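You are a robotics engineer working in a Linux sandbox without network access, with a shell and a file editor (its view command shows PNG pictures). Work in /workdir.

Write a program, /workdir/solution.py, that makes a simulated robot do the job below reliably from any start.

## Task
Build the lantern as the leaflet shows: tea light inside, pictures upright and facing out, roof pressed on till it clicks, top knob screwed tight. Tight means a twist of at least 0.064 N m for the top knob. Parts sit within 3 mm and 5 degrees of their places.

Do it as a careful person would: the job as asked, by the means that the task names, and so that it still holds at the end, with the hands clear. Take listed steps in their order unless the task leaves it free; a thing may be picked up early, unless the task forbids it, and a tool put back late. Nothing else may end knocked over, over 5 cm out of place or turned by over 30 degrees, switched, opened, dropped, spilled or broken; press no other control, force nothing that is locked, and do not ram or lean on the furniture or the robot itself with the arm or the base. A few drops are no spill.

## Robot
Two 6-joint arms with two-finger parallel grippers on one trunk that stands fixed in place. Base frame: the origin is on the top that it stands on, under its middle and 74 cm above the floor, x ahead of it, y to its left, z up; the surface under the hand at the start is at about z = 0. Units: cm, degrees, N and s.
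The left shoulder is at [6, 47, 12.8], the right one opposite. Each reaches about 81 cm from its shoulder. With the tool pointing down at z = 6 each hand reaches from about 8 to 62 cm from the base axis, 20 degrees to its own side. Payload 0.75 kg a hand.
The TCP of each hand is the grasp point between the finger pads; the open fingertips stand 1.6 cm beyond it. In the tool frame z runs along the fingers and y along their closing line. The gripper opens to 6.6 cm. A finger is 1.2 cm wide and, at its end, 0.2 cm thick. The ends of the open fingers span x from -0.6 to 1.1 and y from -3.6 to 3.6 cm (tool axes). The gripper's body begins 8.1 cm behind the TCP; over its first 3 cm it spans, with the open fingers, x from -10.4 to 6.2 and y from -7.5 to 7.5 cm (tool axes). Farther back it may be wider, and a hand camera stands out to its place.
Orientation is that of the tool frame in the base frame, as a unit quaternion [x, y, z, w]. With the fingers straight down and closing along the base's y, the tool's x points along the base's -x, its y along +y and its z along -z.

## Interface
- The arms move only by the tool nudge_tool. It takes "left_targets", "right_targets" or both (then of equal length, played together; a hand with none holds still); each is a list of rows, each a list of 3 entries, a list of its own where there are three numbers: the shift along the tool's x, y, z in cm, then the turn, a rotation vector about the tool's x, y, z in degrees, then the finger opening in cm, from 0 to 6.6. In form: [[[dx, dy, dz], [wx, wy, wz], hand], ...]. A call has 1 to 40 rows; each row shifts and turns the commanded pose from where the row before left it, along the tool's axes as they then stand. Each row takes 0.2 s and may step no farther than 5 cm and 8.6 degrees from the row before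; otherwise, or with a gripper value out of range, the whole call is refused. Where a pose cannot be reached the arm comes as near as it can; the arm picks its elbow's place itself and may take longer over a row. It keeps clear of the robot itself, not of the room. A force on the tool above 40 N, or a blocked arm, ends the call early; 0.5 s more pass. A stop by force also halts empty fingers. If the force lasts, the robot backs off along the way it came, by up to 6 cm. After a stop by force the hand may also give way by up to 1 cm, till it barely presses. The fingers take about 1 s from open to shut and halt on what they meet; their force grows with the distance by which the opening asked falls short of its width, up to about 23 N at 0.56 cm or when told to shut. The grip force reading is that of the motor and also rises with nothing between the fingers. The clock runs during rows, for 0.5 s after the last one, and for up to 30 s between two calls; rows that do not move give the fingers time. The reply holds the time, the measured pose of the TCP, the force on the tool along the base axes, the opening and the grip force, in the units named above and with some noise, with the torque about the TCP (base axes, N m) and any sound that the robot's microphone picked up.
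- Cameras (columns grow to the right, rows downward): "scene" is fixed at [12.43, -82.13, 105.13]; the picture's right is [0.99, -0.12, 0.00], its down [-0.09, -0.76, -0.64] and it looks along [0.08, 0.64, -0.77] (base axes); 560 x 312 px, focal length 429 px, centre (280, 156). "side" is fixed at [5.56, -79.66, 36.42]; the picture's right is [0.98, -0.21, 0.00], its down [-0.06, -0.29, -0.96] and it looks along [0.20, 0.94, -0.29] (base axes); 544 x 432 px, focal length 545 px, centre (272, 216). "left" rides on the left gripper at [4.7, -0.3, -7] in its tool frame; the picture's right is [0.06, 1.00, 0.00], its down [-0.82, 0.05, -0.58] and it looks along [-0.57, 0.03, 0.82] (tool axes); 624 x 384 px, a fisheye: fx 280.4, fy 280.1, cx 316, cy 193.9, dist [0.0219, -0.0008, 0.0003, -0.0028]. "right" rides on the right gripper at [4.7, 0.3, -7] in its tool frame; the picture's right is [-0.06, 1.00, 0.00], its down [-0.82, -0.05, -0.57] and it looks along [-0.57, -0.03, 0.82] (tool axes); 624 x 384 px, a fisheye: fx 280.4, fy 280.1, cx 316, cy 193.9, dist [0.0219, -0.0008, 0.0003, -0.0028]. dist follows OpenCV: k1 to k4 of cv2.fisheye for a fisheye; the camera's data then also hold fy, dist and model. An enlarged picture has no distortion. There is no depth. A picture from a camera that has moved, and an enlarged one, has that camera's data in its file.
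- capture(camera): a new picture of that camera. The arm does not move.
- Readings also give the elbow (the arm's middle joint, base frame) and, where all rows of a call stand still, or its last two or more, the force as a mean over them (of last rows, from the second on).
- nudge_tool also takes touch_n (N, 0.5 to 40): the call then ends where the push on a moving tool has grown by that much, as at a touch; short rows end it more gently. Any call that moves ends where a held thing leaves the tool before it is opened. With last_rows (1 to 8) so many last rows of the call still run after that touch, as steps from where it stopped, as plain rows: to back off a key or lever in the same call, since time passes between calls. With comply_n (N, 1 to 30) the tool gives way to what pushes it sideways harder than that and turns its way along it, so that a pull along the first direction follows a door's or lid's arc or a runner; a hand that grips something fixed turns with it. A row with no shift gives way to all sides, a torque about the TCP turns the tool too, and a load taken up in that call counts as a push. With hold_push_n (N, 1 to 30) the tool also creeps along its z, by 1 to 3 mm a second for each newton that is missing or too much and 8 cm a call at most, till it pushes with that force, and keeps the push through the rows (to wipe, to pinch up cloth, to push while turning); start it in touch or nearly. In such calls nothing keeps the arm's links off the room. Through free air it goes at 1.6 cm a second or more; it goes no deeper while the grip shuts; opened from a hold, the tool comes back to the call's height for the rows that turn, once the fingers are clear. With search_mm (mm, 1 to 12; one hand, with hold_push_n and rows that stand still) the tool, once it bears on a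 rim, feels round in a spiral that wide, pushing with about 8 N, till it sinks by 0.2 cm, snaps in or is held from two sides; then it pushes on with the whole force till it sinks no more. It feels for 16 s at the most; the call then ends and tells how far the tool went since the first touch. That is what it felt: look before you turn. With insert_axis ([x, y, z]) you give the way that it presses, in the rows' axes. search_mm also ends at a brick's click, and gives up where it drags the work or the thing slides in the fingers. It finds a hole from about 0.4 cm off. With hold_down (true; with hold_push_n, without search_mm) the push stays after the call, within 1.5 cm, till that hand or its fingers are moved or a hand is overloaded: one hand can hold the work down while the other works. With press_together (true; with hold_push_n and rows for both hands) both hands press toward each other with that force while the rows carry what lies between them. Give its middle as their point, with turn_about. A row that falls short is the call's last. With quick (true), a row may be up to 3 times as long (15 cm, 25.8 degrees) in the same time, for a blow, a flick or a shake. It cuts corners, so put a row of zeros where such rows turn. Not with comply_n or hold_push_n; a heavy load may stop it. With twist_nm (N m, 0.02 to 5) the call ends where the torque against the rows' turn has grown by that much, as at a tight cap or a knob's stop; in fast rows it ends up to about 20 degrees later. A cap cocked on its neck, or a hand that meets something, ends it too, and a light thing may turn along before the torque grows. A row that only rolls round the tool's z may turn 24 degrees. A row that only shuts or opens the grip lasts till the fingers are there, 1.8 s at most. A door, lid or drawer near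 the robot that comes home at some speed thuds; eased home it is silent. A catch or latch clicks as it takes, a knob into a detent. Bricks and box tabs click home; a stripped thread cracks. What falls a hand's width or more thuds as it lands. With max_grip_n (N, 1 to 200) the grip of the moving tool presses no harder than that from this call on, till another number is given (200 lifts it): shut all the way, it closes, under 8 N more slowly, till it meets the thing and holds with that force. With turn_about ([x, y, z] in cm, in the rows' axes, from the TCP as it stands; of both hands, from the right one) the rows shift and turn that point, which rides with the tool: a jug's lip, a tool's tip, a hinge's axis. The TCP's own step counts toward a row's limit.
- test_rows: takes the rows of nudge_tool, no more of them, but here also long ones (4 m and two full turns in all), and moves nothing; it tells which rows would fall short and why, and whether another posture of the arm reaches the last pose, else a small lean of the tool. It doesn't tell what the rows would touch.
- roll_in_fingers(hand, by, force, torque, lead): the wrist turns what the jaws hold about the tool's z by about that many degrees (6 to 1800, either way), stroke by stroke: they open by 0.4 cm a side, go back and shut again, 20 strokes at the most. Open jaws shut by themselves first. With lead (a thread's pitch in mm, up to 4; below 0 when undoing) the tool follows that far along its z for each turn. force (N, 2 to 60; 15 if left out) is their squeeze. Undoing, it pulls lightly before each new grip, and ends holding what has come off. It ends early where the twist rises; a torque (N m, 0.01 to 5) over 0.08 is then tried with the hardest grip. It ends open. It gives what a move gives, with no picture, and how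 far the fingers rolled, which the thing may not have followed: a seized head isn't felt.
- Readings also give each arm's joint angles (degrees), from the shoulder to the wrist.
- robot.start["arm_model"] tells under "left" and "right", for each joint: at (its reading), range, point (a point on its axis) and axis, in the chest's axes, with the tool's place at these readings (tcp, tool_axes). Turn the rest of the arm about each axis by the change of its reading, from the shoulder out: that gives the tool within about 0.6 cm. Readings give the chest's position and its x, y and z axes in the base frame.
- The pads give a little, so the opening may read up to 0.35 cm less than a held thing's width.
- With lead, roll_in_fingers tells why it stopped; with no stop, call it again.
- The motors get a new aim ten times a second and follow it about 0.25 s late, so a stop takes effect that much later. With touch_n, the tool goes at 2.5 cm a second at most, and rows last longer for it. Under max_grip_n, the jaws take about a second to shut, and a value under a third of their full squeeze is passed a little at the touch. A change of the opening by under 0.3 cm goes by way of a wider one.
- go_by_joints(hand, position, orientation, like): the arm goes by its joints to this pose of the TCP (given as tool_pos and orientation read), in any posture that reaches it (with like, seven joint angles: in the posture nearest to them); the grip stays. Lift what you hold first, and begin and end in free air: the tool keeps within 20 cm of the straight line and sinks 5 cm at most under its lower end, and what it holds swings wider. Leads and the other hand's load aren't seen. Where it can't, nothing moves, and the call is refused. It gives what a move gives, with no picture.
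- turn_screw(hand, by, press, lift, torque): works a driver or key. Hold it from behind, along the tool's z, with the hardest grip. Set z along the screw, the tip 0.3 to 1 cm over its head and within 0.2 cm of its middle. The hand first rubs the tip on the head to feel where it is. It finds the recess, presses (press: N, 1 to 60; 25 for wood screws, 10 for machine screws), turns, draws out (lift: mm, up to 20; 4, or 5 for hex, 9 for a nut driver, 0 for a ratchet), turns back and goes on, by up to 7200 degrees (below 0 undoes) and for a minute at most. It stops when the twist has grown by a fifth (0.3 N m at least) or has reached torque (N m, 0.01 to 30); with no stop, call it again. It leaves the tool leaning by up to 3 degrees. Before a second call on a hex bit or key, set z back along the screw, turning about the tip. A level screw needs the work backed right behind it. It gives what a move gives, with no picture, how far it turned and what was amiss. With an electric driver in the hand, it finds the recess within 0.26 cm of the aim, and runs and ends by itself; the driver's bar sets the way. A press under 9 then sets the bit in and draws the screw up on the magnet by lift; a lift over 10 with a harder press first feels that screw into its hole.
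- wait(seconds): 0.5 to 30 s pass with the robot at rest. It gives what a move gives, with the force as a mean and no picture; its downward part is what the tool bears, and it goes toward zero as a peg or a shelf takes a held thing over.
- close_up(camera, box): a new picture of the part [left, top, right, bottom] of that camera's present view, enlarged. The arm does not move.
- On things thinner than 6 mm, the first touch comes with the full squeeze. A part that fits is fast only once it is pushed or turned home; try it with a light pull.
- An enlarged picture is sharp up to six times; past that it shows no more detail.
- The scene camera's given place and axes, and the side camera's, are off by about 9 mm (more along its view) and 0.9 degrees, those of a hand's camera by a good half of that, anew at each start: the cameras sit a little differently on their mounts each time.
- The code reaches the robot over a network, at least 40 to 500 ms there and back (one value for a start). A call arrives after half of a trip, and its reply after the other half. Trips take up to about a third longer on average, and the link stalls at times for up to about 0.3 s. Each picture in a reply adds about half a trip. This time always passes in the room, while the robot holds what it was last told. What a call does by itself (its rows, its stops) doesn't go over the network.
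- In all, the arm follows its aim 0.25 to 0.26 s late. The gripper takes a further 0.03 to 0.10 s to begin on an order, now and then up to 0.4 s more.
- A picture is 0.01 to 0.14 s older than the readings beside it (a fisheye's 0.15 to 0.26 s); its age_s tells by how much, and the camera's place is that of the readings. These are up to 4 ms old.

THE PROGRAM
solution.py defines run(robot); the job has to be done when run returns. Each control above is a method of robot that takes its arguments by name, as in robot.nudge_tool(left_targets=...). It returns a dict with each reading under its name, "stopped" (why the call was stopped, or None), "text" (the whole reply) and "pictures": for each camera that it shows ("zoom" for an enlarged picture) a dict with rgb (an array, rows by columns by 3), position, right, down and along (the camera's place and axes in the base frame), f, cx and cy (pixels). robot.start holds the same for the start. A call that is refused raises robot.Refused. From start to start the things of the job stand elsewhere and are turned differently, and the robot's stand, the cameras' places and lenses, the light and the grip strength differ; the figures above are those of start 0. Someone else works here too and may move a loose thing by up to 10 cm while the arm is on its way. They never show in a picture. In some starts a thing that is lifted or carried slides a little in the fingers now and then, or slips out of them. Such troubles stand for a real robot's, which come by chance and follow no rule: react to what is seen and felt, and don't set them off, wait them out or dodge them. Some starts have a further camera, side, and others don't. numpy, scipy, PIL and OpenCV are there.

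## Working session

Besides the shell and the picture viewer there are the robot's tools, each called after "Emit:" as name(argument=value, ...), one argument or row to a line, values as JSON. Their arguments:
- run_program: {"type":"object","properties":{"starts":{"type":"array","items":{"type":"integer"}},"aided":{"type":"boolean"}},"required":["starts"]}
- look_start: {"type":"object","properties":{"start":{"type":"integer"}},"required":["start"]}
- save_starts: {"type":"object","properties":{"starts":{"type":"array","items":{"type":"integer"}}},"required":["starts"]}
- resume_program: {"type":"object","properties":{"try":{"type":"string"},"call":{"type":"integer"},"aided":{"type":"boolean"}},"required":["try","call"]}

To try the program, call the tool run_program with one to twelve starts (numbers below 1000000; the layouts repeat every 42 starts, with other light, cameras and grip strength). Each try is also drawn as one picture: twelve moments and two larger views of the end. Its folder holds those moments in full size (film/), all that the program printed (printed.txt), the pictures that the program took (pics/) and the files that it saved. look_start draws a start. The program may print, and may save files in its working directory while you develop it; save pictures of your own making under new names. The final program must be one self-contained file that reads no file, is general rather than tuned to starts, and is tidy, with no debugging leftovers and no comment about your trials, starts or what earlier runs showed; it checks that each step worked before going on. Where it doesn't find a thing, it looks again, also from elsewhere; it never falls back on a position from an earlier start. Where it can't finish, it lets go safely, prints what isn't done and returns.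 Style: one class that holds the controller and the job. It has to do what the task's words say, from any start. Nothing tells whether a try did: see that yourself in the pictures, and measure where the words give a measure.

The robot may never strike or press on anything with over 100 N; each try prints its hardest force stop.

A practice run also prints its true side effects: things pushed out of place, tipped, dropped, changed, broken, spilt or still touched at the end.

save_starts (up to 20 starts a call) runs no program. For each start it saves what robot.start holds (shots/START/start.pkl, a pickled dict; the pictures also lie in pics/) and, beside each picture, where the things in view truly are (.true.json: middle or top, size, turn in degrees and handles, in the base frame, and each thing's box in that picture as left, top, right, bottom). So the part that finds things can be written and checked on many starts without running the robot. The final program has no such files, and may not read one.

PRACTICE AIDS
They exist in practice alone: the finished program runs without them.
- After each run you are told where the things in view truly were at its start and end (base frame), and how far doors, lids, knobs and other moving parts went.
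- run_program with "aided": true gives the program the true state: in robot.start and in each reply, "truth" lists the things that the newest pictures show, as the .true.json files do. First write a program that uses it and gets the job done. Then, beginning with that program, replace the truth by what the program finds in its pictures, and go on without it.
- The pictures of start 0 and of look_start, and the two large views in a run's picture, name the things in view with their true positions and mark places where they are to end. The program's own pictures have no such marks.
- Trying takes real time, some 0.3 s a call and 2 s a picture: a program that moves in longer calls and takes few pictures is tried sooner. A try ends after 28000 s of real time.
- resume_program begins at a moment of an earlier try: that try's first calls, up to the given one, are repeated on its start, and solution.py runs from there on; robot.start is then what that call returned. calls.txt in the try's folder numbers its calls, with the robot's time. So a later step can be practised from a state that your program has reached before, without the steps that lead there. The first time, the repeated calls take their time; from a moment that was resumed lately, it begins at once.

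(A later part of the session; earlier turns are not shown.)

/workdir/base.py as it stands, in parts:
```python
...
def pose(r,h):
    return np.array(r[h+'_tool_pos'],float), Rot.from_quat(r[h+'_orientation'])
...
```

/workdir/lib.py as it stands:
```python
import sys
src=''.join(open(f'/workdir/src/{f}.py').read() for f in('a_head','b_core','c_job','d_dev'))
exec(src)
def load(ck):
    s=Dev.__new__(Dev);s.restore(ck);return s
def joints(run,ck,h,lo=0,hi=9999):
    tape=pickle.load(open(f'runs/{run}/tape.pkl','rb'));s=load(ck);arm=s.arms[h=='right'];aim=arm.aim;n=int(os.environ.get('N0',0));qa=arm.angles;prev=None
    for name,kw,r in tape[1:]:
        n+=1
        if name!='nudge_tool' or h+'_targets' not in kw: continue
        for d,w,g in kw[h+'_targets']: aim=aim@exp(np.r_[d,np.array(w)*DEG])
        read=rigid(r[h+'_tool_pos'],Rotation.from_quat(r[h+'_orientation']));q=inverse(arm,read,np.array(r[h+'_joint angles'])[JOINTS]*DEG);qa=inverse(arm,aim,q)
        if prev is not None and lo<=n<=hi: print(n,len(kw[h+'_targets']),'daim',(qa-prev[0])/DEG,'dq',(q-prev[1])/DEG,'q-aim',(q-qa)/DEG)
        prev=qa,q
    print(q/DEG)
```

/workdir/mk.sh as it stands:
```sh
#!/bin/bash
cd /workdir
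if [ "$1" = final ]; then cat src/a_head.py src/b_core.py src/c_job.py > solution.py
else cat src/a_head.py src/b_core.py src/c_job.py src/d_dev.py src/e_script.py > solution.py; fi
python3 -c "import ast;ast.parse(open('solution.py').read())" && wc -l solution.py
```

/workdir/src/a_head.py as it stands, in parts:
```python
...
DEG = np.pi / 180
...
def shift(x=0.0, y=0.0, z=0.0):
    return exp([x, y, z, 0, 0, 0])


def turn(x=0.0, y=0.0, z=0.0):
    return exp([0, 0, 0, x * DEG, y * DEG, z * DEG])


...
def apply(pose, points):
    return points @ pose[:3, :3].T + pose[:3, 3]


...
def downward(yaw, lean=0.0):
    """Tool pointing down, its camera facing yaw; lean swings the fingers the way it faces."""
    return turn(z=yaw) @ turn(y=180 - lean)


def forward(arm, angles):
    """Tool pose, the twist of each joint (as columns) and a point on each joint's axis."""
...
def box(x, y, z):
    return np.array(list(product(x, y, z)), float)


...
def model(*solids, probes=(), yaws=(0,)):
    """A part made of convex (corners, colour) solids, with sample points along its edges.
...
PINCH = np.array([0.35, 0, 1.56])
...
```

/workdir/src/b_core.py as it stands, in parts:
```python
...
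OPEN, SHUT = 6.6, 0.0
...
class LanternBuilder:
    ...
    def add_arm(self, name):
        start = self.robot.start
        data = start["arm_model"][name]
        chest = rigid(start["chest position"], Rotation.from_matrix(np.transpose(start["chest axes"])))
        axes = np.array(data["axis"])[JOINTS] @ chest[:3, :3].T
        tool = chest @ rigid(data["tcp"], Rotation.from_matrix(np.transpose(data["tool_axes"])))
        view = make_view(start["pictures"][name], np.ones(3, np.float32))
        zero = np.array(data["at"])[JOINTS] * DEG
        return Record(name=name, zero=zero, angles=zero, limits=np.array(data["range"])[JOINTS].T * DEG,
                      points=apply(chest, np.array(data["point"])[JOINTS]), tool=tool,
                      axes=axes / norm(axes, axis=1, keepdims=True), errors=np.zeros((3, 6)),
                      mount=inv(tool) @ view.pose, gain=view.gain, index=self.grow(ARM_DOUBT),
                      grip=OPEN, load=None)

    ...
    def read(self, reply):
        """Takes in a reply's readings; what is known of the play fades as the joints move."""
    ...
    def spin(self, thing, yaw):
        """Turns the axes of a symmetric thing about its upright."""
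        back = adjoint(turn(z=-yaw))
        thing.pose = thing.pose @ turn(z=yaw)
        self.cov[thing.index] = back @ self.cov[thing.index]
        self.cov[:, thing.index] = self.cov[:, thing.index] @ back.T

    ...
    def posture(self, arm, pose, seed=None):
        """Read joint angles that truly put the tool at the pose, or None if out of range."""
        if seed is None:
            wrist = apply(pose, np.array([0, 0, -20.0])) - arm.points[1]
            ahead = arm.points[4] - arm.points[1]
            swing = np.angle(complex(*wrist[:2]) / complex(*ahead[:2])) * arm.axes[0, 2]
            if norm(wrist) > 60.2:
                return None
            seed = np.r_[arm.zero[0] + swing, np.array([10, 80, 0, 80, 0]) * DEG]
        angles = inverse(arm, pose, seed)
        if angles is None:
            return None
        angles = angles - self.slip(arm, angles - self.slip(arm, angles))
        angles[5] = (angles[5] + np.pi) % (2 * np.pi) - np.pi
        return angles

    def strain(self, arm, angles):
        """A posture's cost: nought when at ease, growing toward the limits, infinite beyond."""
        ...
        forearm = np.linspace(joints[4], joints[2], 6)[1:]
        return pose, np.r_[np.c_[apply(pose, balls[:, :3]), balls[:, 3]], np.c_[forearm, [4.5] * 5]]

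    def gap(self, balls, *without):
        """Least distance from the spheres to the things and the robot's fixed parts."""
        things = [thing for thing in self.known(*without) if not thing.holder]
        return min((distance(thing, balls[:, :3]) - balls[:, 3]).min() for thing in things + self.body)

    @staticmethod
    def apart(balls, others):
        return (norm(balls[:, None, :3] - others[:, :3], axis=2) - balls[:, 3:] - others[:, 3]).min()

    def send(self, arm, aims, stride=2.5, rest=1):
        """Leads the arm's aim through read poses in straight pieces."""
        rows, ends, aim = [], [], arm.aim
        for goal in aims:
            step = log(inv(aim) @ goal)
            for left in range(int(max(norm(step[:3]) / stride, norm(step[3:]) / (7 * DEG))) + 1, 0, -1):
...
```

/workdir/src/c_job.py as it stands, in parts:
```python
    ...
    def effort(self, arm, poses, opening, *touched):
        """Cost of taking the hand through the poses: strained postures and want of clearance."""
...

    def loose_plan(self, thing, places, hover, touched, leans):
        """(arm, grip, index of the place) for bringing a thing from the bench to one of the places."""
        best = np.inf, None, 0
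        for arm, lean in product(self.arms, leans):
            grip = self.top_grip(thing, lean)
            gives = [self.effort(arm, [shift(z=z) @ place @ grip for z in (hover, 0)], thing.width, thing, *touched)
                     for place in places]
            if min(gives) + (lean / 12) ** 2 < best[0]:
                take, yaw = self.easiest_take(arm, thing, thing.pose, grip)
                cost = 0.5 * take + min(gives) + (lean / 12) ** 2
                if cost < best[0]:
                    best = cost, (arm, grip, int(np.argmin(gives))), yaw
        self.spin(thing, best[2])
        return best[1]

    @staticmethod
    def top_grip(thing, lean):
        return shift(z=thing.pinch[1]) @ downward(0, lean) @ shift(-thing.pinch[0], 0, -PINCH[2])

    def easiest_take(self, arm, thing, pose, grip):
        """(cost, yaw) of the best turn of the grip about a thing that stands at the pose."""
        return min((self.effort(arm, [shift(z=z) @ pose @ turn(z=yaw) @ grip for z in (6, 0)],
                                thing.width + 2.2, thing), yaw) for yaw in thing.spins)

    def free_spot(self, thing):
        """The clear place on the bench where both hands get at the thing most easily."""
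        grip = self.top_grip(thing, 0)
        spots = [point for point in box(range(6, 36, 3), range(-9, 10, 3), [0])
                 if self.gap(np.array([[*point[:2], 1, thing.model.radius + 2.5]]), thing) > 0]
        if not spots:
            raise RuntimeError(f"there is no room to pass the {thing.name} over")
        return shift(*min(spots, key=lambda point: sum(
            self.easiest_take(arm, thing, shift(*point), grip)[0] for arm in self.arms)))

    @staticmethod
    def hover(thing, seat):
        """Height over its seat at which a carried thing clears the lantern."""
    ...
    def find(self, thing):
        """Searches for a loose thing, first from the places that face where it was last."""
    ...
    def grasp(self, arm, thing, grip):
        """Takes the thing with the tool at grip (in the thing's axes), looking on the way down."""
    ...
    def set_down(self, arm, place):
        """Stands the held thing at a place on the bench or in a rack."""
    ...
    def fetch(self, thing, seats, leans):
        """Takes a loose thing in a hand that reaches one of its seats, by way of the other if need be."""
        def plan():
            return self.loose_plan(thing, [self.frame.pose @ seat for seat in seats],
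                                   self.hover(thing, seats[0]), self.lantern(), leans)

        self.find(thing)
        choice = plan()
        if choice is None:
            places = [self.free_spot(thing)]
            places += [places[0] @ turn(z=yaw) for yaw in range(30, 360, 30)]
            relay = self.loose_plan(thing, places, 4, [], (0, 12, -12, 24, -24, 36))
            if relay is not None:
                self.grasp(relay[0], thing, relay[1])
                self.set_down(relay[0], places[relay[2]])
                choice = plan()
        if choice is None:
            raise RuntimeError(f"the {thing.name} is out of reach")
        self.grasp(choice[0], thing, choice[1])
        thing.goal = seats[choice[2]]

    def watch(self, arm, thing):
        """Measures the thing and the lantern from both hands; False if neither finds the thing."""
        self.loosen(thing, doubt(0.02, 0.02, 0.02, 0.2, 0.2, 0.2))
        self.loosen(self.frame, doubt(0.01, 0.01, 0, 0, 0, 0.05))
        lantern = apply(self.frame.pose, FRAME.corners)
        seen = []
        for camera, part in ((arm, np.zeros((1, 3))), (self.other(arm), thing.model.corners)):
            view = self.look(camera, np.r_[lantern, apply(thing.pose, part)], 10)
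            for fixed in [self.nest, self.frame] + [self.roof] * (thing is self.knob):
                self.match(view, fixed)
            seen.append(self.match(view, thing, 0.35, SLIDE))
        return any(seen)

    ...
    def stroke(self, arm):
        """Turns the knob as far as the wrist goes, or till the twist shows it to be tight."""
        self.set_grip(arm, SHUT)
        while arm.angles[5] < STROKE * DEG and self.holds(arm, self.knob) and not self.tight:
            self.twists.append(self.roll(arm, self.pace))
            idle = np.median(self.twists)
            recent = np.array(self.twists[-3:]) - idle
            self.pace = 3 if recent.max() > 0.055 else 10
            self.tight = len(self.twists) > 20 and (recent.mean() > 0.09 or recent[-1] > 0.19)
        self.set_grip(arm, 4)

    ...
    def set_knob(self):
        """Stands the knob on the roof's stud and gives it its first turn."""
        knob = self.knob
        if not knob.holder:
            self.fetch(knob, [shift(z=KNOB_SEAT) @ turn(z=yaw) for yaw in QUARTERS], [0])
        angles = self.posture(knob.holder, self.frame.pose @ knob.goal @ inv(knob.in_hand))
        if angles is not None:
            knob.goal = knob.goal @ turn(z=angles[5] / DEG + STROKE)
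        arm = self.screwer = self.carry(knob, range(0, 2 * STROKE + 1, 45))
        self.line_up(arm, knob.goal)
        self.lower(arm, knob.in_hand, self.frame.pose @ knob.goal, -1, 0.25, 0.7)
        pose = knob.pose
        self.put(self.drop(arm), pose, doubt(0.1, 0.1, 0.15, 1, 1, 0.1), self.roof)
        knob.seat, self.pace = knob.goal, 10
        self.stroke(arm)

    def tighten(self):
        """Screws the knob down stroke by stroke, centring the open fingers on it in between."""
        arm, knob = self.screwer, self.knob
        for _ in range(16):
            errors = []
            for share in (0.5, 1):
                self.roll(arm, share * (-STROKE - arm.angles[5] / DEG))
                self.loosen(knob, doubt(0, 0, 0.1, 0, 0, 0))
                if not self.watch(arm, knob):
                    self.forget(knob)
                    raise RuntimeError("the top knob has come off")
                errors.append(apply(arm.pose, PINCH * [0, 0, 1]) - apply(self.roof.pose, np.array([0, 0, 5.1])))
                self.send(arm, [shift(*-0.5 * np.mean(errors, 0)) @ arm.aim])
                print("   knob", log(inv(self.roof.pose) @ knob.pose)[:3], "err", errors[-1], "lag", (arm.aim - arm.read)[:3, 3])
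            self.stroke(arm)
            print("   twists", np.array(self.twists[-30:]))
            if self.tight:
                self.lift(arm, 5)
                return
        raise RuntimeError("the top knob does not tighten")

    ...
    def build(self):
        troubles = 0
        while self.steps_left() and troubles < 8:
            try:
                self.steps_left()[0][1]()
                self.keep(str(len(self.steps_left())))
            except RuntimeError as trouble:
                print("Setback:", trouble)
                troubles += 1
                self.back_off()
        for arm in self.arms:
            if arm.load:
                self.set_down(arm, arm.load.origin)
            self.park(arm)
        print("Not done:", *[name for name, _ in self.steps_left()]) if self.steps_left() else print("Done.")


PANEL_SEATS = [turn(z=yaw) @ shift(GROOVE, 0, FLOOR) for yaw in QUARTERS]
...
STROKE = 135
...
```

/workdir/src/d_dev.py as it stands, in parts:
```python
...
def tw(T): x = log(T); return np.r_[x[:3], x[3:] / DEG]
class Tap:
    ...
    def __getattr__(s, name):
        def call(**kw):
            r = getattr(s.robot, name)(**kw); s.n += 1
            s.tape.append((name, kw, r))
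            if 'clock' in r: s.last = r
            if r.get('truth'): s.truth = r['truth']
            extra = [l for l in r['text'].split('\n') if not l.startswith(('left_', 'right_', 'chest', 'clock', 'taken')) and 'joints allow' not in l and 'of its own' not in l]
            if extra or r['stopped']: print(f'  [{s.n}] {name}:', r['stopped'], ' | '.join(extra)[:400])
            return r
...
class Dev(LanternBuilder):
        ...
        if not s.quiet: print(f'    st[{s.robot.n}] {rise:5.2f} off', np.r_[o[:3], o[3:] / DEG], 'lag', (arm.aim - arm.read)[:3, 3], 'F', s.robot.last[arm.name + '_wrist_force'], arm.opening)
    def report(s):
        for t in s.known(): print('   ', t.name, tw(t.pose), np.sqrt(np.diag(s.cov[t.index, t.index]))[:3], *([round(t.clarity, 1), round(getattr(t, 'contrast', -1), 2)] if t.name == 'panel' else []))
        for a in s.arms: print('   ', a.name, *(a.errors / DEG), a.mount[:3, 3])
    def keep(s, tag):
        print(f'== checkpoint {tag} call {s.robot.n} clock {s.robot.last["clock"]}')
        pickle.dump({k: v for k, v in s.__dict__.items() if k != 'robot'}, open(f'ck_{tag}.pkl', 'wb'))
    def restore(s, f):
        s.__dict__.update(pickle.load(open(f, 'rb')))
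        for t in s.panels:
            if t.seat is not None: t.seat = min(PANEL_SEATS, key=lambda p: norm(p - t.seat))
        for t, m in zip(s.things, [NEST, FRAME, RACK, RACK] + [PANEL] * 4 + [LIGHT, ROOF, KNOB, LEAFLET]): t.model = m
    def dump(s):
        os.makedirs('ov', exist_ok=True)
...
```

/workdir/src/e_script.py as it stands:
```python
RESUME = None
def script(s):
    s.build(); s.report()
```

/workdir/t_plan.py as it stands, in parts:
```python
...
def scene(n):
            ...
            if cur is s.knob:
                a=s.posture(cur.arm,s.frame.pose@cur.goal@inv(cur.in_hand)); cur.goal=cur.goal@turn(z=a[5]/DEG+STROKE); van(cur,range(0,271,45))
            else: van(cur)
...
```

```bash
cd /workdir && python3 - <<'E'
p='src/b_core.py'; s=open(p).read()
s=s.replace('''            seed = np.r_[arm.zero[0] + swing, np.array([10, 80, 0, 80, 0]) * DEG]
''','''            seed = np.r_[arm.zero[0] + swing, np.array([10, 80, 0, 80, 0]) * DEG]
            facing = inv(forward(arm, seed)[0]) @ pose
            seed[5] = np.arctan2(facing[1, 0] - facing[0, 1], facing[0, 0] + facing[1, 1])
''')
open(p,'w').write(s)
p='src/c_job.py'; s=open(p).read()
i=s.index('    def loose_plan'); j=s.index('    def easiest_take')
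s=s[:i]+'''    def loose_plan(self, thing, places, hover, touched, leans):
        """The easiest way to bring a thing from the bench to one of the places."""
        best = Record(cost=np.inf)
        for arm, lean in product(self.arms, leans):
            grip = self.top_grip(thing, lean)
            give, place = min((self.effort(arm, [shift(z=z) @ place @ grip for z in (hover, 0)], thing.width,
                                           thing, *touched) + (lean / 18) ** 2, i) for i, place in enumerate(places))
            if give < best.cost:
                take, yaw = self.easiest_take(arm, thing, thing.pose, grip)
                if take + give < best.cost:
                    best = Record(cost=take + give, arm=arm, grip=grip, yaw=yaw, place=place)
        return best

    @staticmethod
    def top_grip(thing, lean):
        along, height = thing.pinch
        return shift(z=height + abs(lean) / 100) @ downward(0, lean) @ shift(-along, 0, -PINCH[2])

'''+s[j:]
i=s.index('    def free_spot'); j=s.index('    @staticmethod\n    def hover')
s=s[:i]+'''    def free_spot(self, thing):
        """The clear place on the bench where both hands get at the thing most easily."""
        def cost(place):
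            room = self.gap(np.array([[*place[:2, 3], 1, thing.model.radius]]), thing)
            if room < 2:
                return np.inf
            takes = [self.easiest_take(arm, thing, place, self.top_grip(thing, 0))[0] for arm in self.arms]
            return sum(takes) - 0.2 * min(room, 6) + 0.01 * norm((place - thing.pose)[:2, 3])

        return min((shift(*point) for point in box(range(8, 38, 3), range(-9, 10, 3), [0])), key=cost)

'''+s[j:]
i=s.index('        self.find(thing)\n'); j=s.index('    def watch')
s=s[:i]+'''        def take(way):
            self.spin(thing, way.yaw)
            self.grasp(way.arm, thing, way.grip)

        self.find(thing)
        direct = plan()
        if direct.cost > 2.6:
            place = self.free_spot(thing)
            places = [place @ turn(z=yaw) for yaw in range(0, 360, 30)]
            relay = self.loose_plan(thing, places, 4, [], (0, 10, -10, 20, -20, 30, -30))
            if relay.cost + 1 < direct.cost:
                take(relay)
                self.set_down(relay.arm, places[relay.place])
                direct = plan()
        if direct.cost == np.inf:
            raise RuntimeError(f"the {thing.name} is out of reach")
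        take(direct)
        thing.goal = seats[direct.place]

'''+s[j:]
open(p,'w').write(s)
E
./mk.sh; export OMP_NUM_THREADS=1; (python3 t_plan.py $(seq 0 19) > tmp/p1.txt 2>&1 &  python3 t_plan.py $(seq 20 39) > tmp/p2.txt 2>&1; wait); cat tmp/p1.txt tmp/p2.txt | sed 's/| [lr] give0.0 v2.//g'
```

```text
1348 solution.py
[('left', np.float64(0.0)), ('right', np.float64(0.0)), ('left', np.float64(0.0)), ('right', np.float64(0.0)), ('left', np.float64(0.0)), ('right', np.float64(0.0)), ('left', np.float64(0.0)), ('right', np.float64(0.0)), ('left', np.float64(0.0)), ('right', np.float64(0.0)), ('left', np.float64(0.0)), ('right', np.float64(0.0)), ('left', np.float64(0.0)), ('right', np.float64(0.0)), ('left', np.float64(0.0)), ('right', np.float64(0.0))]
0 F[24.5  0. ] ight l ln0 take0.0 give0.0 v22     | roof l ln0 take0.0 give0.0 v22 | knob r ln0 take0.0 give0.1 v25 | 2s
1 F[19.5 -5. ] ight r ln0 take0.0 give0.0 v25   | l give0.1 v22  | roof l ln10 take0.0 give0.0 v22 | knob r ln0 take0.0 give0.0 v25 | 2s
2 F[24.5  5. ] ight l ln0 take0.0 give0.0 v22   | r give0.2 v25 | r give0.3 v22 | roof l ln0 take0.0 give0.0 v22 | knob l ln0 take0.0 giveinf | 2s
3 F[24.5  5. ] ight r ln0 take0.0 give2.1 v22   | r give0.2 v25 | r give0.3 v22 | roof l ln0 take0.0 give0.0 v22 | knob l ln0 take0.0 giveinf | 1s
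4 F[24.5  0. ] ight r ln0 take0.0 give0.0 v22     | roof l ln0 take0.0 give0.0 v22 | knob l ln0 take0.5 giveinf | 2s
5 F[19.5  0. ] ight r ln0 take0.0 give0.0 v25     | roof l ln0 take0.0 give0.0 v22 | knob l ln10 take0.0 RELAY[8. 9.] knob l ln0 take0.0 give0.5 v22 | 4s
6 F[14.5  0. ] ight l ln0 take0.0 give0.0 v25     | roof l ln0 take0.0 give0.0 v22 | knob l ln10 take0.0 RELAY[29. -3.] knob r ln0 take0.0 give0.0 v25 | 4s
7 F[24.5  5. ] ight l ln0 take0.0 give0.0 v22   | r give0.2 v25 | r give0.3 v22 | roof l ln0 take0.0 give0.0 v22 | knob l ln10 take0.0 RELAY[11.  6.] knob l ln0 take0.0 giveinf | 7s
8 F[24.5  5. ] ight r ln0 take0.0 give2.1 v22   | r give0.2 v25 | r give0.3 v22 | roof l ln0 take0.0 give0.0 v22 | knob l ln0 take0.0 giveinf | 2s
9 F[19.5  5. ] ight r ln0 take0.0 give0.6 v25   | r give0.1 v22  | roof l ln0 take0.0 give0.0 v22 | knob l ln0 take0.0 give1.0 v22 | 2s
10 F[19.5  0. ] ight r ln0 take0.0 give0.0 v25     | roof l ln0 take0.0 give0.0 v22 | knob l ln10 take0.9 RELAY[8. 9.] knob l ln0 take0.0 give0.6 v22 | 4s
11 F[14.5  5. ] ight l ln0 take0.0 give0.0 v25     | roof l ln0 take0.0 give0.0 v22 | knob l ln0 take0.0 give0.0 v22 | 2s
12 F[19.5  0. ] ight r ln0 take0.0 give0.0 v25     | roof l ln0 take0.1 give0.0 v22 | knob r ln10 take0.0 RELAY[ 8. -9.] knob r ln0 take0.0 give0.0 v25 | 5s
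13 F[19.5  0. ] ight l ln0 take0.0 give0.0 v25     | roof l ln0 take0.0 give0.0 v22 | knob l ln0 take0.0 give0.6 v22 | 2s
14 F[24.5  5. ] ight l ln0 take0.0 give0.0 v22   | r give0.2 v25 | r give0.3 v22 | roof l ln0 take0.0 give0.0 v22 | knob r ln0 take0.0 RELAY[11. -6.] knob l ln0 take0.0 giveinf | 7s
15 F[24.5  5. ] ight l ln0 take0.0 give0.0 v22   | r give0.2 v25 | r give0.3 v22 | roof l ln0 take0.0 give0.0 v22 | knob l ln10 take0.0 RELAY[11.  6.] knob l ln0 take0.0 giveinf | 7s
16 F[24.5 10. ] ight l ln0 take0.0 give0.0 v22     | roof l ln0 take0.0 give0.0 v22 | knob l ln0 take0.2 giveinf | 1s
17 F[24.5 15. ] ight l ln0 take0.1 give0.0 v22     | roof l ln0 take0.0 give0.0 v22 | knob l ln0 take0.0 give0.3 v22 | 2s
18 F[19.5 15. ] ight l ln0 take0.0 give0.0 v29     | roof l ln0 take0.0 give0.0 v22 | knob r ln0 take0.0 RELAY[14. -6.] knob l ln0 take0.0 giveinf | 7s
19 F[19.5 10. ] ight l ln0 take0.0 give0.0 v29    | r give0.5 v22 | roof l ln0 take0.0 give0.0 v22 | knob l ln0 take0.2 giveinf | 2s
20 F[24.5 10. ] ight l ln0 take0.0 give0.0 v22     | roof l ln0 take0.0 give0.0 v22 | knob r ln0 take0.0 RELAY[14. -6.] knob l ln0 take0.0 giveinf | 7s
21 F[24.5  5. ] ight l ln0 take0.0 give0.0 v22   | r give0.2 v25 | r give0.3 v22 | roof l ln0 take0.0 give0.0 v22 | knob l ln0 take0.0 giveinf | 2s
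22 F[24.5  5. ] ight l ln0 take0.0 give0.0 v22   | r give0.2 v25 | r give0.3 v22 | roof l ln0 take0.0 give0.0 v22 | knob r ln0 take0.0 RELAY[11. -6.] knob l ln0 take0.0 giveinf | 7s
24 F[24.5  0. ] ight r ln0 take0.0 give0.0 v22     | roof l ln0 take0.0 give0.0 v22 | knob l ln0 take0.0 giveinf | 2s
25 F[24.5  5. ] ight l ln0 take0.0 give0.0 v22   | r give0.2 v25 | r give0.3 v22 | roof l ln0 take0.0 give0.0 v22 | knob l ln20 take0.3 RELAY[11.  6.] knob l ln0 take0.0 giveinf | 7s
26 F[24.5  5. ] ight r ln0 take0.0 give2.1 v22   | r give0.2 v25 | r give0.3 v22 | roof l ln0 take0.0 give0.0 v22 | knob l ln0 take0.0 giveinf | 2s
27 F[24.5 10. ] ight l ln0 take0.0 give0.0 v22     | roof l ln0 take0.0 give0.0 v22 | knob l ln0 take1.7 giveinf | 2s
28 F[24.5  5. ] ight l ln0 take0.0 give0.0 v22   | r give0.2 v25 | r give0.3 v22 | roof l ln0 take0.1 give0.0 v22 | knob l ln0 take0.0 giveinf | 2s
29 F[19.5  0. ] ight l ln0 take0.0 give0.0 v25     | roof l ln0 take0.0 give0.0 v22 | knob r ln0 take0.7 give0.0 v25 | 2s
30 F[19.5  5. ] ight l ln0 take0.0 give0.0 v25   | r give0.1 v22  | roof l ln0 take0.0 give0.0 v22 | knob l ln10 take0.0 RELAY[32.  0.] knob l ln0 take0.0 give1.0 v22 | 5s
31 F[24.5 -5. ] ight l ln0 take0.0 give2.1 v22   | l give0.2 v22 | l give0.3 v22 | roof l ln-10 take0.0 give0.1 v22 | knob l ln0 take0.0 RELAY[11.  6.] knob r ln0 take0.0 give0.0 v25 | 6s
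32 F[24.5 15. ] ight l ln0 take0.0 give0.0 v22     | roof l ln0 take0.0 give0.0 v22 | knob r ln0 take0.0 RELAY[17. -6.] knob l ln0 take0.0 give0.3 v22 | 8s
33 F[24.5  5. ] ight r ln0 take0.0 give2.1 v22   | r give0.2 v25 | r give0.3 v22 | roof l ln0 take0.0 give0.0 v22 | knob r ln0 take0.0 RELAY[11. -6.] knob l ln0 take0.0 giveinf | 7s
34 F[19.5 10. ] ight l ln0 take0.0 give0.0 v29    | r give0.5 v22 | roof l ln0 take0.0 give0.0 v22 | knob l ln0 take0.0 giveinf | 1s
36 F[19.5  5. ] ight l ln0 take0.0 give0.0 v25   | r give0.1 v22  | roof l ln0 take0.0 give0.0 v22 | knob r ln0 take0.0 RELAY[32.  0.] knob l ln0 take0.0 give1.0 v22 | 5s
37 F[24.5  0. ] ight l ln0 take0.0 give0.0 v22     | roof l ln0 take0.0 give0.0 v22 | knob r ln0 take0.0 give0.1 v25 | 2s
38 F[24.5  0. ] ight r ln0 take0.0 give0.0 v22     | roof l ln0 take0.0 give0.0 v22 | knob l ln0 take0.0 giveinf | 1s
39 F[24.5 -5. ] ight l ln0 take0.0 give2.1 v22   | l give0.2 v22 | l give0.3 v22 | roof l ln-10 take0.0 give0.1 v22 | knob r ln0 take0.0 give0.0 v25 | 1s
```

```bash
cd /workdir && python3 - <<'E'
from t_plan import *
s=scene(2); arm=s.arms[0]; grip=s.top_grip(s.knob,0)
for yaw in range(0,360,45):
    for z in(3.5,0):
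        a=s.posture(arm,s.frame.pose@shift(z=13.7+z)@turn(z=yaw)@grip); print(yaw,None if a is None else a/DEG, s.strain(arm,a))
print(arm.zero/DEG)
E
```

```text
0 [66.08 20.2  69.54  0.04 90.28 66.05] 0.0
0 [66.08 20.59 75.64  0.04 83.79 66.04] 0.0
45 [ 66.07  20.01  69.84   0.04  90.14 111.04] 0.0
45 [ 66.07  20.41  75.92   0.04  83.66 111.03] 0.0
90 [ 66.14  19.85  70.07   0.02  90.04 156.1 ] 4.724062828191211e-05
90 [ 66.14  20.26  76.14   0.02  83.56 156.1 ] 4.5846237227529485e-05
135 [  66.25   19.83   70.1    -0.02   90.03 -158.79] 0.03447424453708603
135 [  66.25   20.25   76.17   -0.02   83.55 -158.78] 0.03442470007326338
180 [  66.33   19.95   69.91   -0.04   90.11 -113.7 ] 0.0
180 [  66.33   20.36   75.99   -0.04   83.63 -113.7 ] 0.0
225 [ 66.35  20.15  69.62  -0.04  90.25 -68.69] 0.0
225 [ 66.35  20.54  75.72  -0.04  83.76 -68.68] 0.0
270 [ 66.28  20.3   69.39  -0.02  90.36 -23.76] 0.0
270 [ 66.28  20.68  75.5   -0.02  83.87 -23.76] 0.0
315 [66.17 20.32 69.36  0.02 90.37 21.13] 0.0
315 [66.17 20.7  75.47  0.02 83.88 21.13] 0.0
[32.65 -0.02 89.56 -0.01 91.34 32.55]
```

```bash
cd /workdir && python3 - <<'E'
p='src/b_core.py'; s=open(p).read()
s=s.replace("seed[5] = np.arctan2(facing[1, 0]","seed[5] = arm.sense * np.arctan2(facing[1, 0]")
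s=s.replace("                      grip=OPEN, load=None)","                      sense=np.sign(axes[5] @ tool[:3, 2]), grip=OPEN, load=None)")
open(p,'w').write(s)
p='src/c_job.py'; s=open(p).read()
s=s.replace("turn(z=angles[5] / DEG + STROKE)","turn(z=knob.holder.sense * angles[5] / DEG + STROKE)")
s=s.replace("while arm.angles[5] < STROKE * DEG","while arm.sense * arm.angles[5] < STROKE * DEG")
s=s.replace("(-STROKE - arm.angles[5] / DEG)","(-STROKE - arm.sense * arm.angles[5] / DEG)")
open(p,'w').write(s)
E
sed -i 's/turn(z=a\[5\]\/DEG+STROKE)/turn(z=cur.arm.sense*a[5]\/DEG+STROKE)/' t_plan.py
./mk.sh; export OMP_NUM_THREADS=1; (python3 t_plan.py $(seq 1 19) > tmp/p1.txt 2>&1 &  python3 t_plan.py $(seq 20 39) > tmp/p2.txt 2>&1; wait); cat tmp/p1.txt tmp/p2.txt | sed 's/| [lr] give0.. v2.//g'
```

```text
1348 solution.py
1 F[19.5 -5. ] ight r ln0 take0.0 give0.0 v25     | roof l ln10 take0.0 give0.0 v22 | knob r ln0 take0.0 give0.0 v25 | 1s
2 F[24.5  5. ] ight l ln0 take0.0 give0.0 v22     | roof l ln0 take0.0 give0.0 v22 | knob l ln0 take0.0 give0.0 v25 | 1s
3 F[24.5  5. ] ight r ln0 take0.0 give2.1 v22     | roof l ln0 take0.0 give0.0 v22 | knob l ln0 take0.0 give0.0 v25 | 1s
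4 F[24.5  0. ] ight r ln0 take0.0 give0.0 v22     | roof l ln0 take0.0 give0.0 v22 | knob l ln0 take0.5 give0.1 v25 | 1s
5 F[19.5  0. ] ight r ln0 take0.0 give0.0 v25     | roof l ln0 take0.0 give0.0 v22 | knob l ln10 take0.0 RELAY[8. 9.] knob l ln0 take0.0 give0.0 v25 | 3s
6 F[14.5  0. ] ight l ln0 take0.0 give0.0 v25     | roof l ln0 take0.0 give0.0 v22 | knob l ln10 take0.0 RELAY[29. -3.] knob r ln0 take0.0 give0.0 v25 | 4s
7 F[24.5  5. ] ight l ln0 take0.0 give0.0 v22     | roof l ln0 take0.0 give0.0 v22 | knob l ln10 take0.0 RELAY[11.  6.] knob l ln0 take0.0 give0.0 v25 | 7s
8 F[24.5  5. ] ight r ln0 take0.0 give2.1 v22     | roof l ln0 take0.0 give0.0 v22 | knob l ln0 take0.0 give0.0 v25 | 2s
9 F[19.5  5. ] ight r ln0 take0.0 give0.6 v25     | roof l ln0 take0.0 give0.0 v22 | knob l ln0 take0.0 give0.0 v25 | 2s
10 F[19.5  0. ] ight r ln0 take0.0 give0.0 v25     | roof l ln0 take0.0 give0.0 v22 | knob l ln10 take0.9 RELAY[8. 9.] knob l ln0 take0.0 give0.0 v25 | 4s
11 F[14.5  5. ] ight l ln0 take0.0 give0.0 v25     | roof l ln0 take0.0 give0.0 v22 | knob l ln0 take0.0 give0.0 v25 | 2s
12 F[19.5  0. ] ight r ln0 take0.0 give0.0 v25     | roof l ln0 take0.1 give0.0 v22 | knob r ln10 take0.0 RELAY[ 8. -9.] knob r ln0 take0.0 give0.0 v25 | 4s
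13 F[19.5  0. ] ight l ln0 take0.0 give0.0 v25     | roof l ln0 take0.0 give0.0 v22 | knob l ln0 take0.0 give0.0 v25 | 2s
14 F[24.5  5. ] ight l ln0 take0.0 give0.0 v22     | roof l ln0 take0.0 give0.0 v22 | knob r ln0 take0.0 RELAY[11. -6.] knob l ln0 take0.0 give0.0 v25 | 6s
15 F[24.5  5. ] ight l ln0 take0.0 give0.0 v22     | roof l ln0 take0.0 give0.0 v22 | knob l ln10 take0.0 RELAY[11.  6.] knob l ln0 take0.0 give0.0 v25 | 6s
16 F[24.5 10. ] ight l ln0 take0.0 give0.0 v22     | roof l ln0 take0.0 give0.0 v22 | knob l ln0 take0.2 give0.0 v25 | 1s
17 F[24.5 15. ] ight l ln0 take0.1 give0.0 v22     | roof l ln0 take0.0 give0.0 v22 | knob l ln0 take0.0 give0.0 v25 | 1s
18 F[19.5 15. ] ight l ln0 take0.0 give0.0 v29     | roof l ln0 take0.0 give0.0 v22 | knob r ln0 take0.0 RELAY[14. -6.] knob l ln0 take0.0 give0.0 v25 | 6s
19 F[19.5 10. ] ight l ln0 take0.0 give0.0 v29     | roof l ln0 take0.0 give0.0 v22 | knob l ln0 take0.2 give0.0 v25 | 1s
20 F[24.5 10. ] ight l ln0 take0.0 give0.0 v22     | roof l ln0 take0.0 give0.0 v22 | knob r ln0 take0.0 RELAY[14. -6.] knob l ln0 take0.0 give0.0 v25 | 5s
21 F[24.5  5. ] ight l ln0 take0.0 give0.0 v22     | roof l ln0 take0.0 give0.0 v22 | knob l ln0 take0.0 give0.0 v25 | 1s
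22 F[24.5  5. ] ight l ln0 take0.0 give0.0 v22     | roof l ln0 take0.0 give0.0 v22 | knob r ln0 take0.0 RELAY[11. -6.] knob l ln0 take0.0 give0.0 v25 | 6s
24 F[24.5  0. ] ight r ln0 take0.0 give0.0 v22     | roof l ln0 take0.0 give0.0 v22 | knob l ln0 take0.0 give0.1 v25 | 2s
25 F[24.5  5. ] ight l ln0 take0.0 give0.0 v22     | roof l ln0 take0.0 give0.0 v22 | knob l ln20 take0.3 RELAY[11.  6.] knob l ln0 take0.0 give0.0 v25 | 8s
26 F[24.5  5. ] ight r ln0 take0.0 give2.1 v22     | roof l ln0 take0.0 give0.0 v22 | knob l ln0 take0.0 give0.0 v25 | 2s
27 F[24.5 10. ] ight l ln0 take0.0 give0.0 v22     | roof l ln0 take0.0 give0.0 v22 | knob l ln0 take1.7 give0.0 v25 | 2s
28 F[24.5  5. ] ight l ln0 take0.0 give0.0 v22     | roof l ln0 take0.1 give0.0 v22 | knob l ln0 take0.0 give0.0 v25 | 2s
29 F[19.5  0. ] ight l ln0 take0.0 give0.0 v25     | roof l ln0 take0.0 give0.0 v22 | knob r ln0 take0.7 give0.0 v25 | 2s
30 F[19.5  5. ] ight l ln0 take0.0 give0.0 v25     | roof l ln0 take0.0 give0.0 v22 | knob l ln10 take0.0 RELAY[32.  0.] knob l ln0 take0.0 give0.0 v25 | 5s
31 F[24.5 -5. ] ight l ln0 take0.0 give2.1 v22     | roof l ln-10 take0.0 give0.1 v22 | knob l ln0 take0.0 RELAY[11.  6.] knob r ln0 take0.0 give0.0 v25 | 5s
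32 F[24.5 15. ] ight l ln0 take0.0 give0.0 v22     | roof l ln0 take0.0 give0.0 v22 | knob r ln0 take0.0 RELAY[17. -6.] knob l ln0 take0.0 give0.0 v25 | 7s
33 F[24.5  5. ] ight r ln0 take0.0 give2.1 v22     | roof l ln0 take0.0 give0.0 v22 | knob r ln0 take0.0 RELAY[11. -6.] knob l ln0 take0.0 give0.0 v25 | 6s
34 F[19.5 10. ] ight l ln0 take0.0 give0.0 v29     | roof l ln0 take0.0 give0.0 v22 | knob l ln0 take0.0 give0.0 v25 | 1s
36 F[19.5  5. ] ight l ln0 take0.0 give0.0 v25     | roof l ln0 take0.0 give0.0 v22 | knob r ln0 take0.0 RELAY[32.  0.] knob l ln0 take0.0 give0.0 v25 | 4s
37 F[24.5  0. ] ight l ln0 take0.0 give0.0 v22     | roof l ln0 take0.0 give0.0 v22 | knob r ln0 take0.0 give0.1 v25 | 1s
38 F[24.5  0. ] ight r ln0 take0.0 give0.0 v22     | roof l ln0 take0.0 give0.0 v22 | knob l ln0 take0.0 give0.1 v25 | 1s
39 F[24.5 -5. ] ight l ln0 take0.0 give2.1 v22     | roof l ln-10 take0.0 give0.1 v22 | knob r ln0 take0.0 give0.0 v25 | 1s
```

```bash
cd /workdir && df -h /workdir | tail -1; du -sh runs; python3 - <<'E'
p='src/c_job.py'; s=open(p).read()
import re
s=''.join(l for l in s.splitlines(True) if 'print("   ' not in l and 'self.keep(' not in l)
open(p,'w').write(s)
p='src/d_dev.py'; s=open(p).read()
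s=s.replace("s.tape.append((name, kw, r))","s.tape.append((name, kw, {k: ({c: {a: b for a, b in p.items() if a != 'rgb'} for c, p in v.items()} if k == 'pictures' else v) for k, v in r.items()}))")
s=s.replace("            if t.seat is not None: t.seat = min(PANEL_SEATS, key=lambda p: norm(p - t.seat))\n","            if t.seat is not None: t.seat = min(PANEL_SEATS, key=lambda p: norm(p - t.seat))\n            if hasattr(t, 'goal'): t.goal = min(PANEL_SEATS, key=lambda p: norm(p - t.goal))\n")
s=s.replace("    def report(s):","""    count = None
    def steps_left(s):
        left = super().steps_left()
        if len(left) != s.count: s.count = len(left); s.keep(f's{9 - len(left)}'); s.truth()
        return left
    def truth(s, only=''):
        for t in s.robot.truth or []:
            if only in t['name'] and 'leaflet' not in t['name']: print('   TRUE', t['name'], t.get('centre'), 'yaw', t.get('yaw'), 'tilt', t.get('tilt'))
    def back_off(s):
        print('   ' + traceback.format_exc().replace('\\n', '\\n   ')[-900:]); s.keep(f'b{s.robot.n}'); super().back_off(); s.truth()
    def grasp(s, arm, thing, grip):
        print(f'## [{s.robot.n}] grasp', thing.name, arm.name, 'at', tw(thing.pose), 'grip', tw(grip)); super().grasp(arm, thing, grip)
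    def set_down(s, arm, place):
        print(f'## [{s.robot.n}] set_down', tw(place)); super().set_down(arm, place)
    def look_out(s, arm, pose):
        print(f'## [{s.robot.n}] look_out', arm.name, pose[:3, 3]); return super().look_out(arm, pose)
    def line_up(s, arm, seat):
        print(f'## [{s.robot.n}] line_up'); super().line_up(arm, seat)
    def watch(s, arm, thing):
        ok = super().watch(arm, thing); print(f'   W[{s.robot.n}]', thing.name, ok, tw(inv(s.frame.pose @ thing.goal) @ thing.pose), 'hand', tw(inv(arm.pose) @ thing.pose)[:3], (inv(arm.pose) @ thing.pose)[:3, 2] / DEG); return ok
    def leave(s, arm, *a):
        print(f'## [{s.robot.n}] leave', tw(inv(s.frame.pose @ arm.load.goal) @ arm.load.pose)); super().leave(arm, *a)
    def stroke(s, arm):
        e = lambda: apply(inv(s.roof.pose) @ arm.pose, PINCH * [0, 0, 1]); n = len(s.twists)
        print(f'## [{s.robot.n}] stroke knob', tw(inv(s.roof.pose) @ s.knob.pose)[:5], 'tips', e(), 'lag', (arm.aim - arm.read)[:3, 3]); super().stroke(arm)
        print('     twists', *[round(t * 100) for t in s.twists[n:]], 'tips', e(), 'tight', s.tight); s.truth('knob')
    def report(s):""")
open(p,'w').write(s)
E
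./mk.sh
```

```text
/dev/vda        252G  2.7G   79G   4% /
676M	runs
1372 solution.py
```

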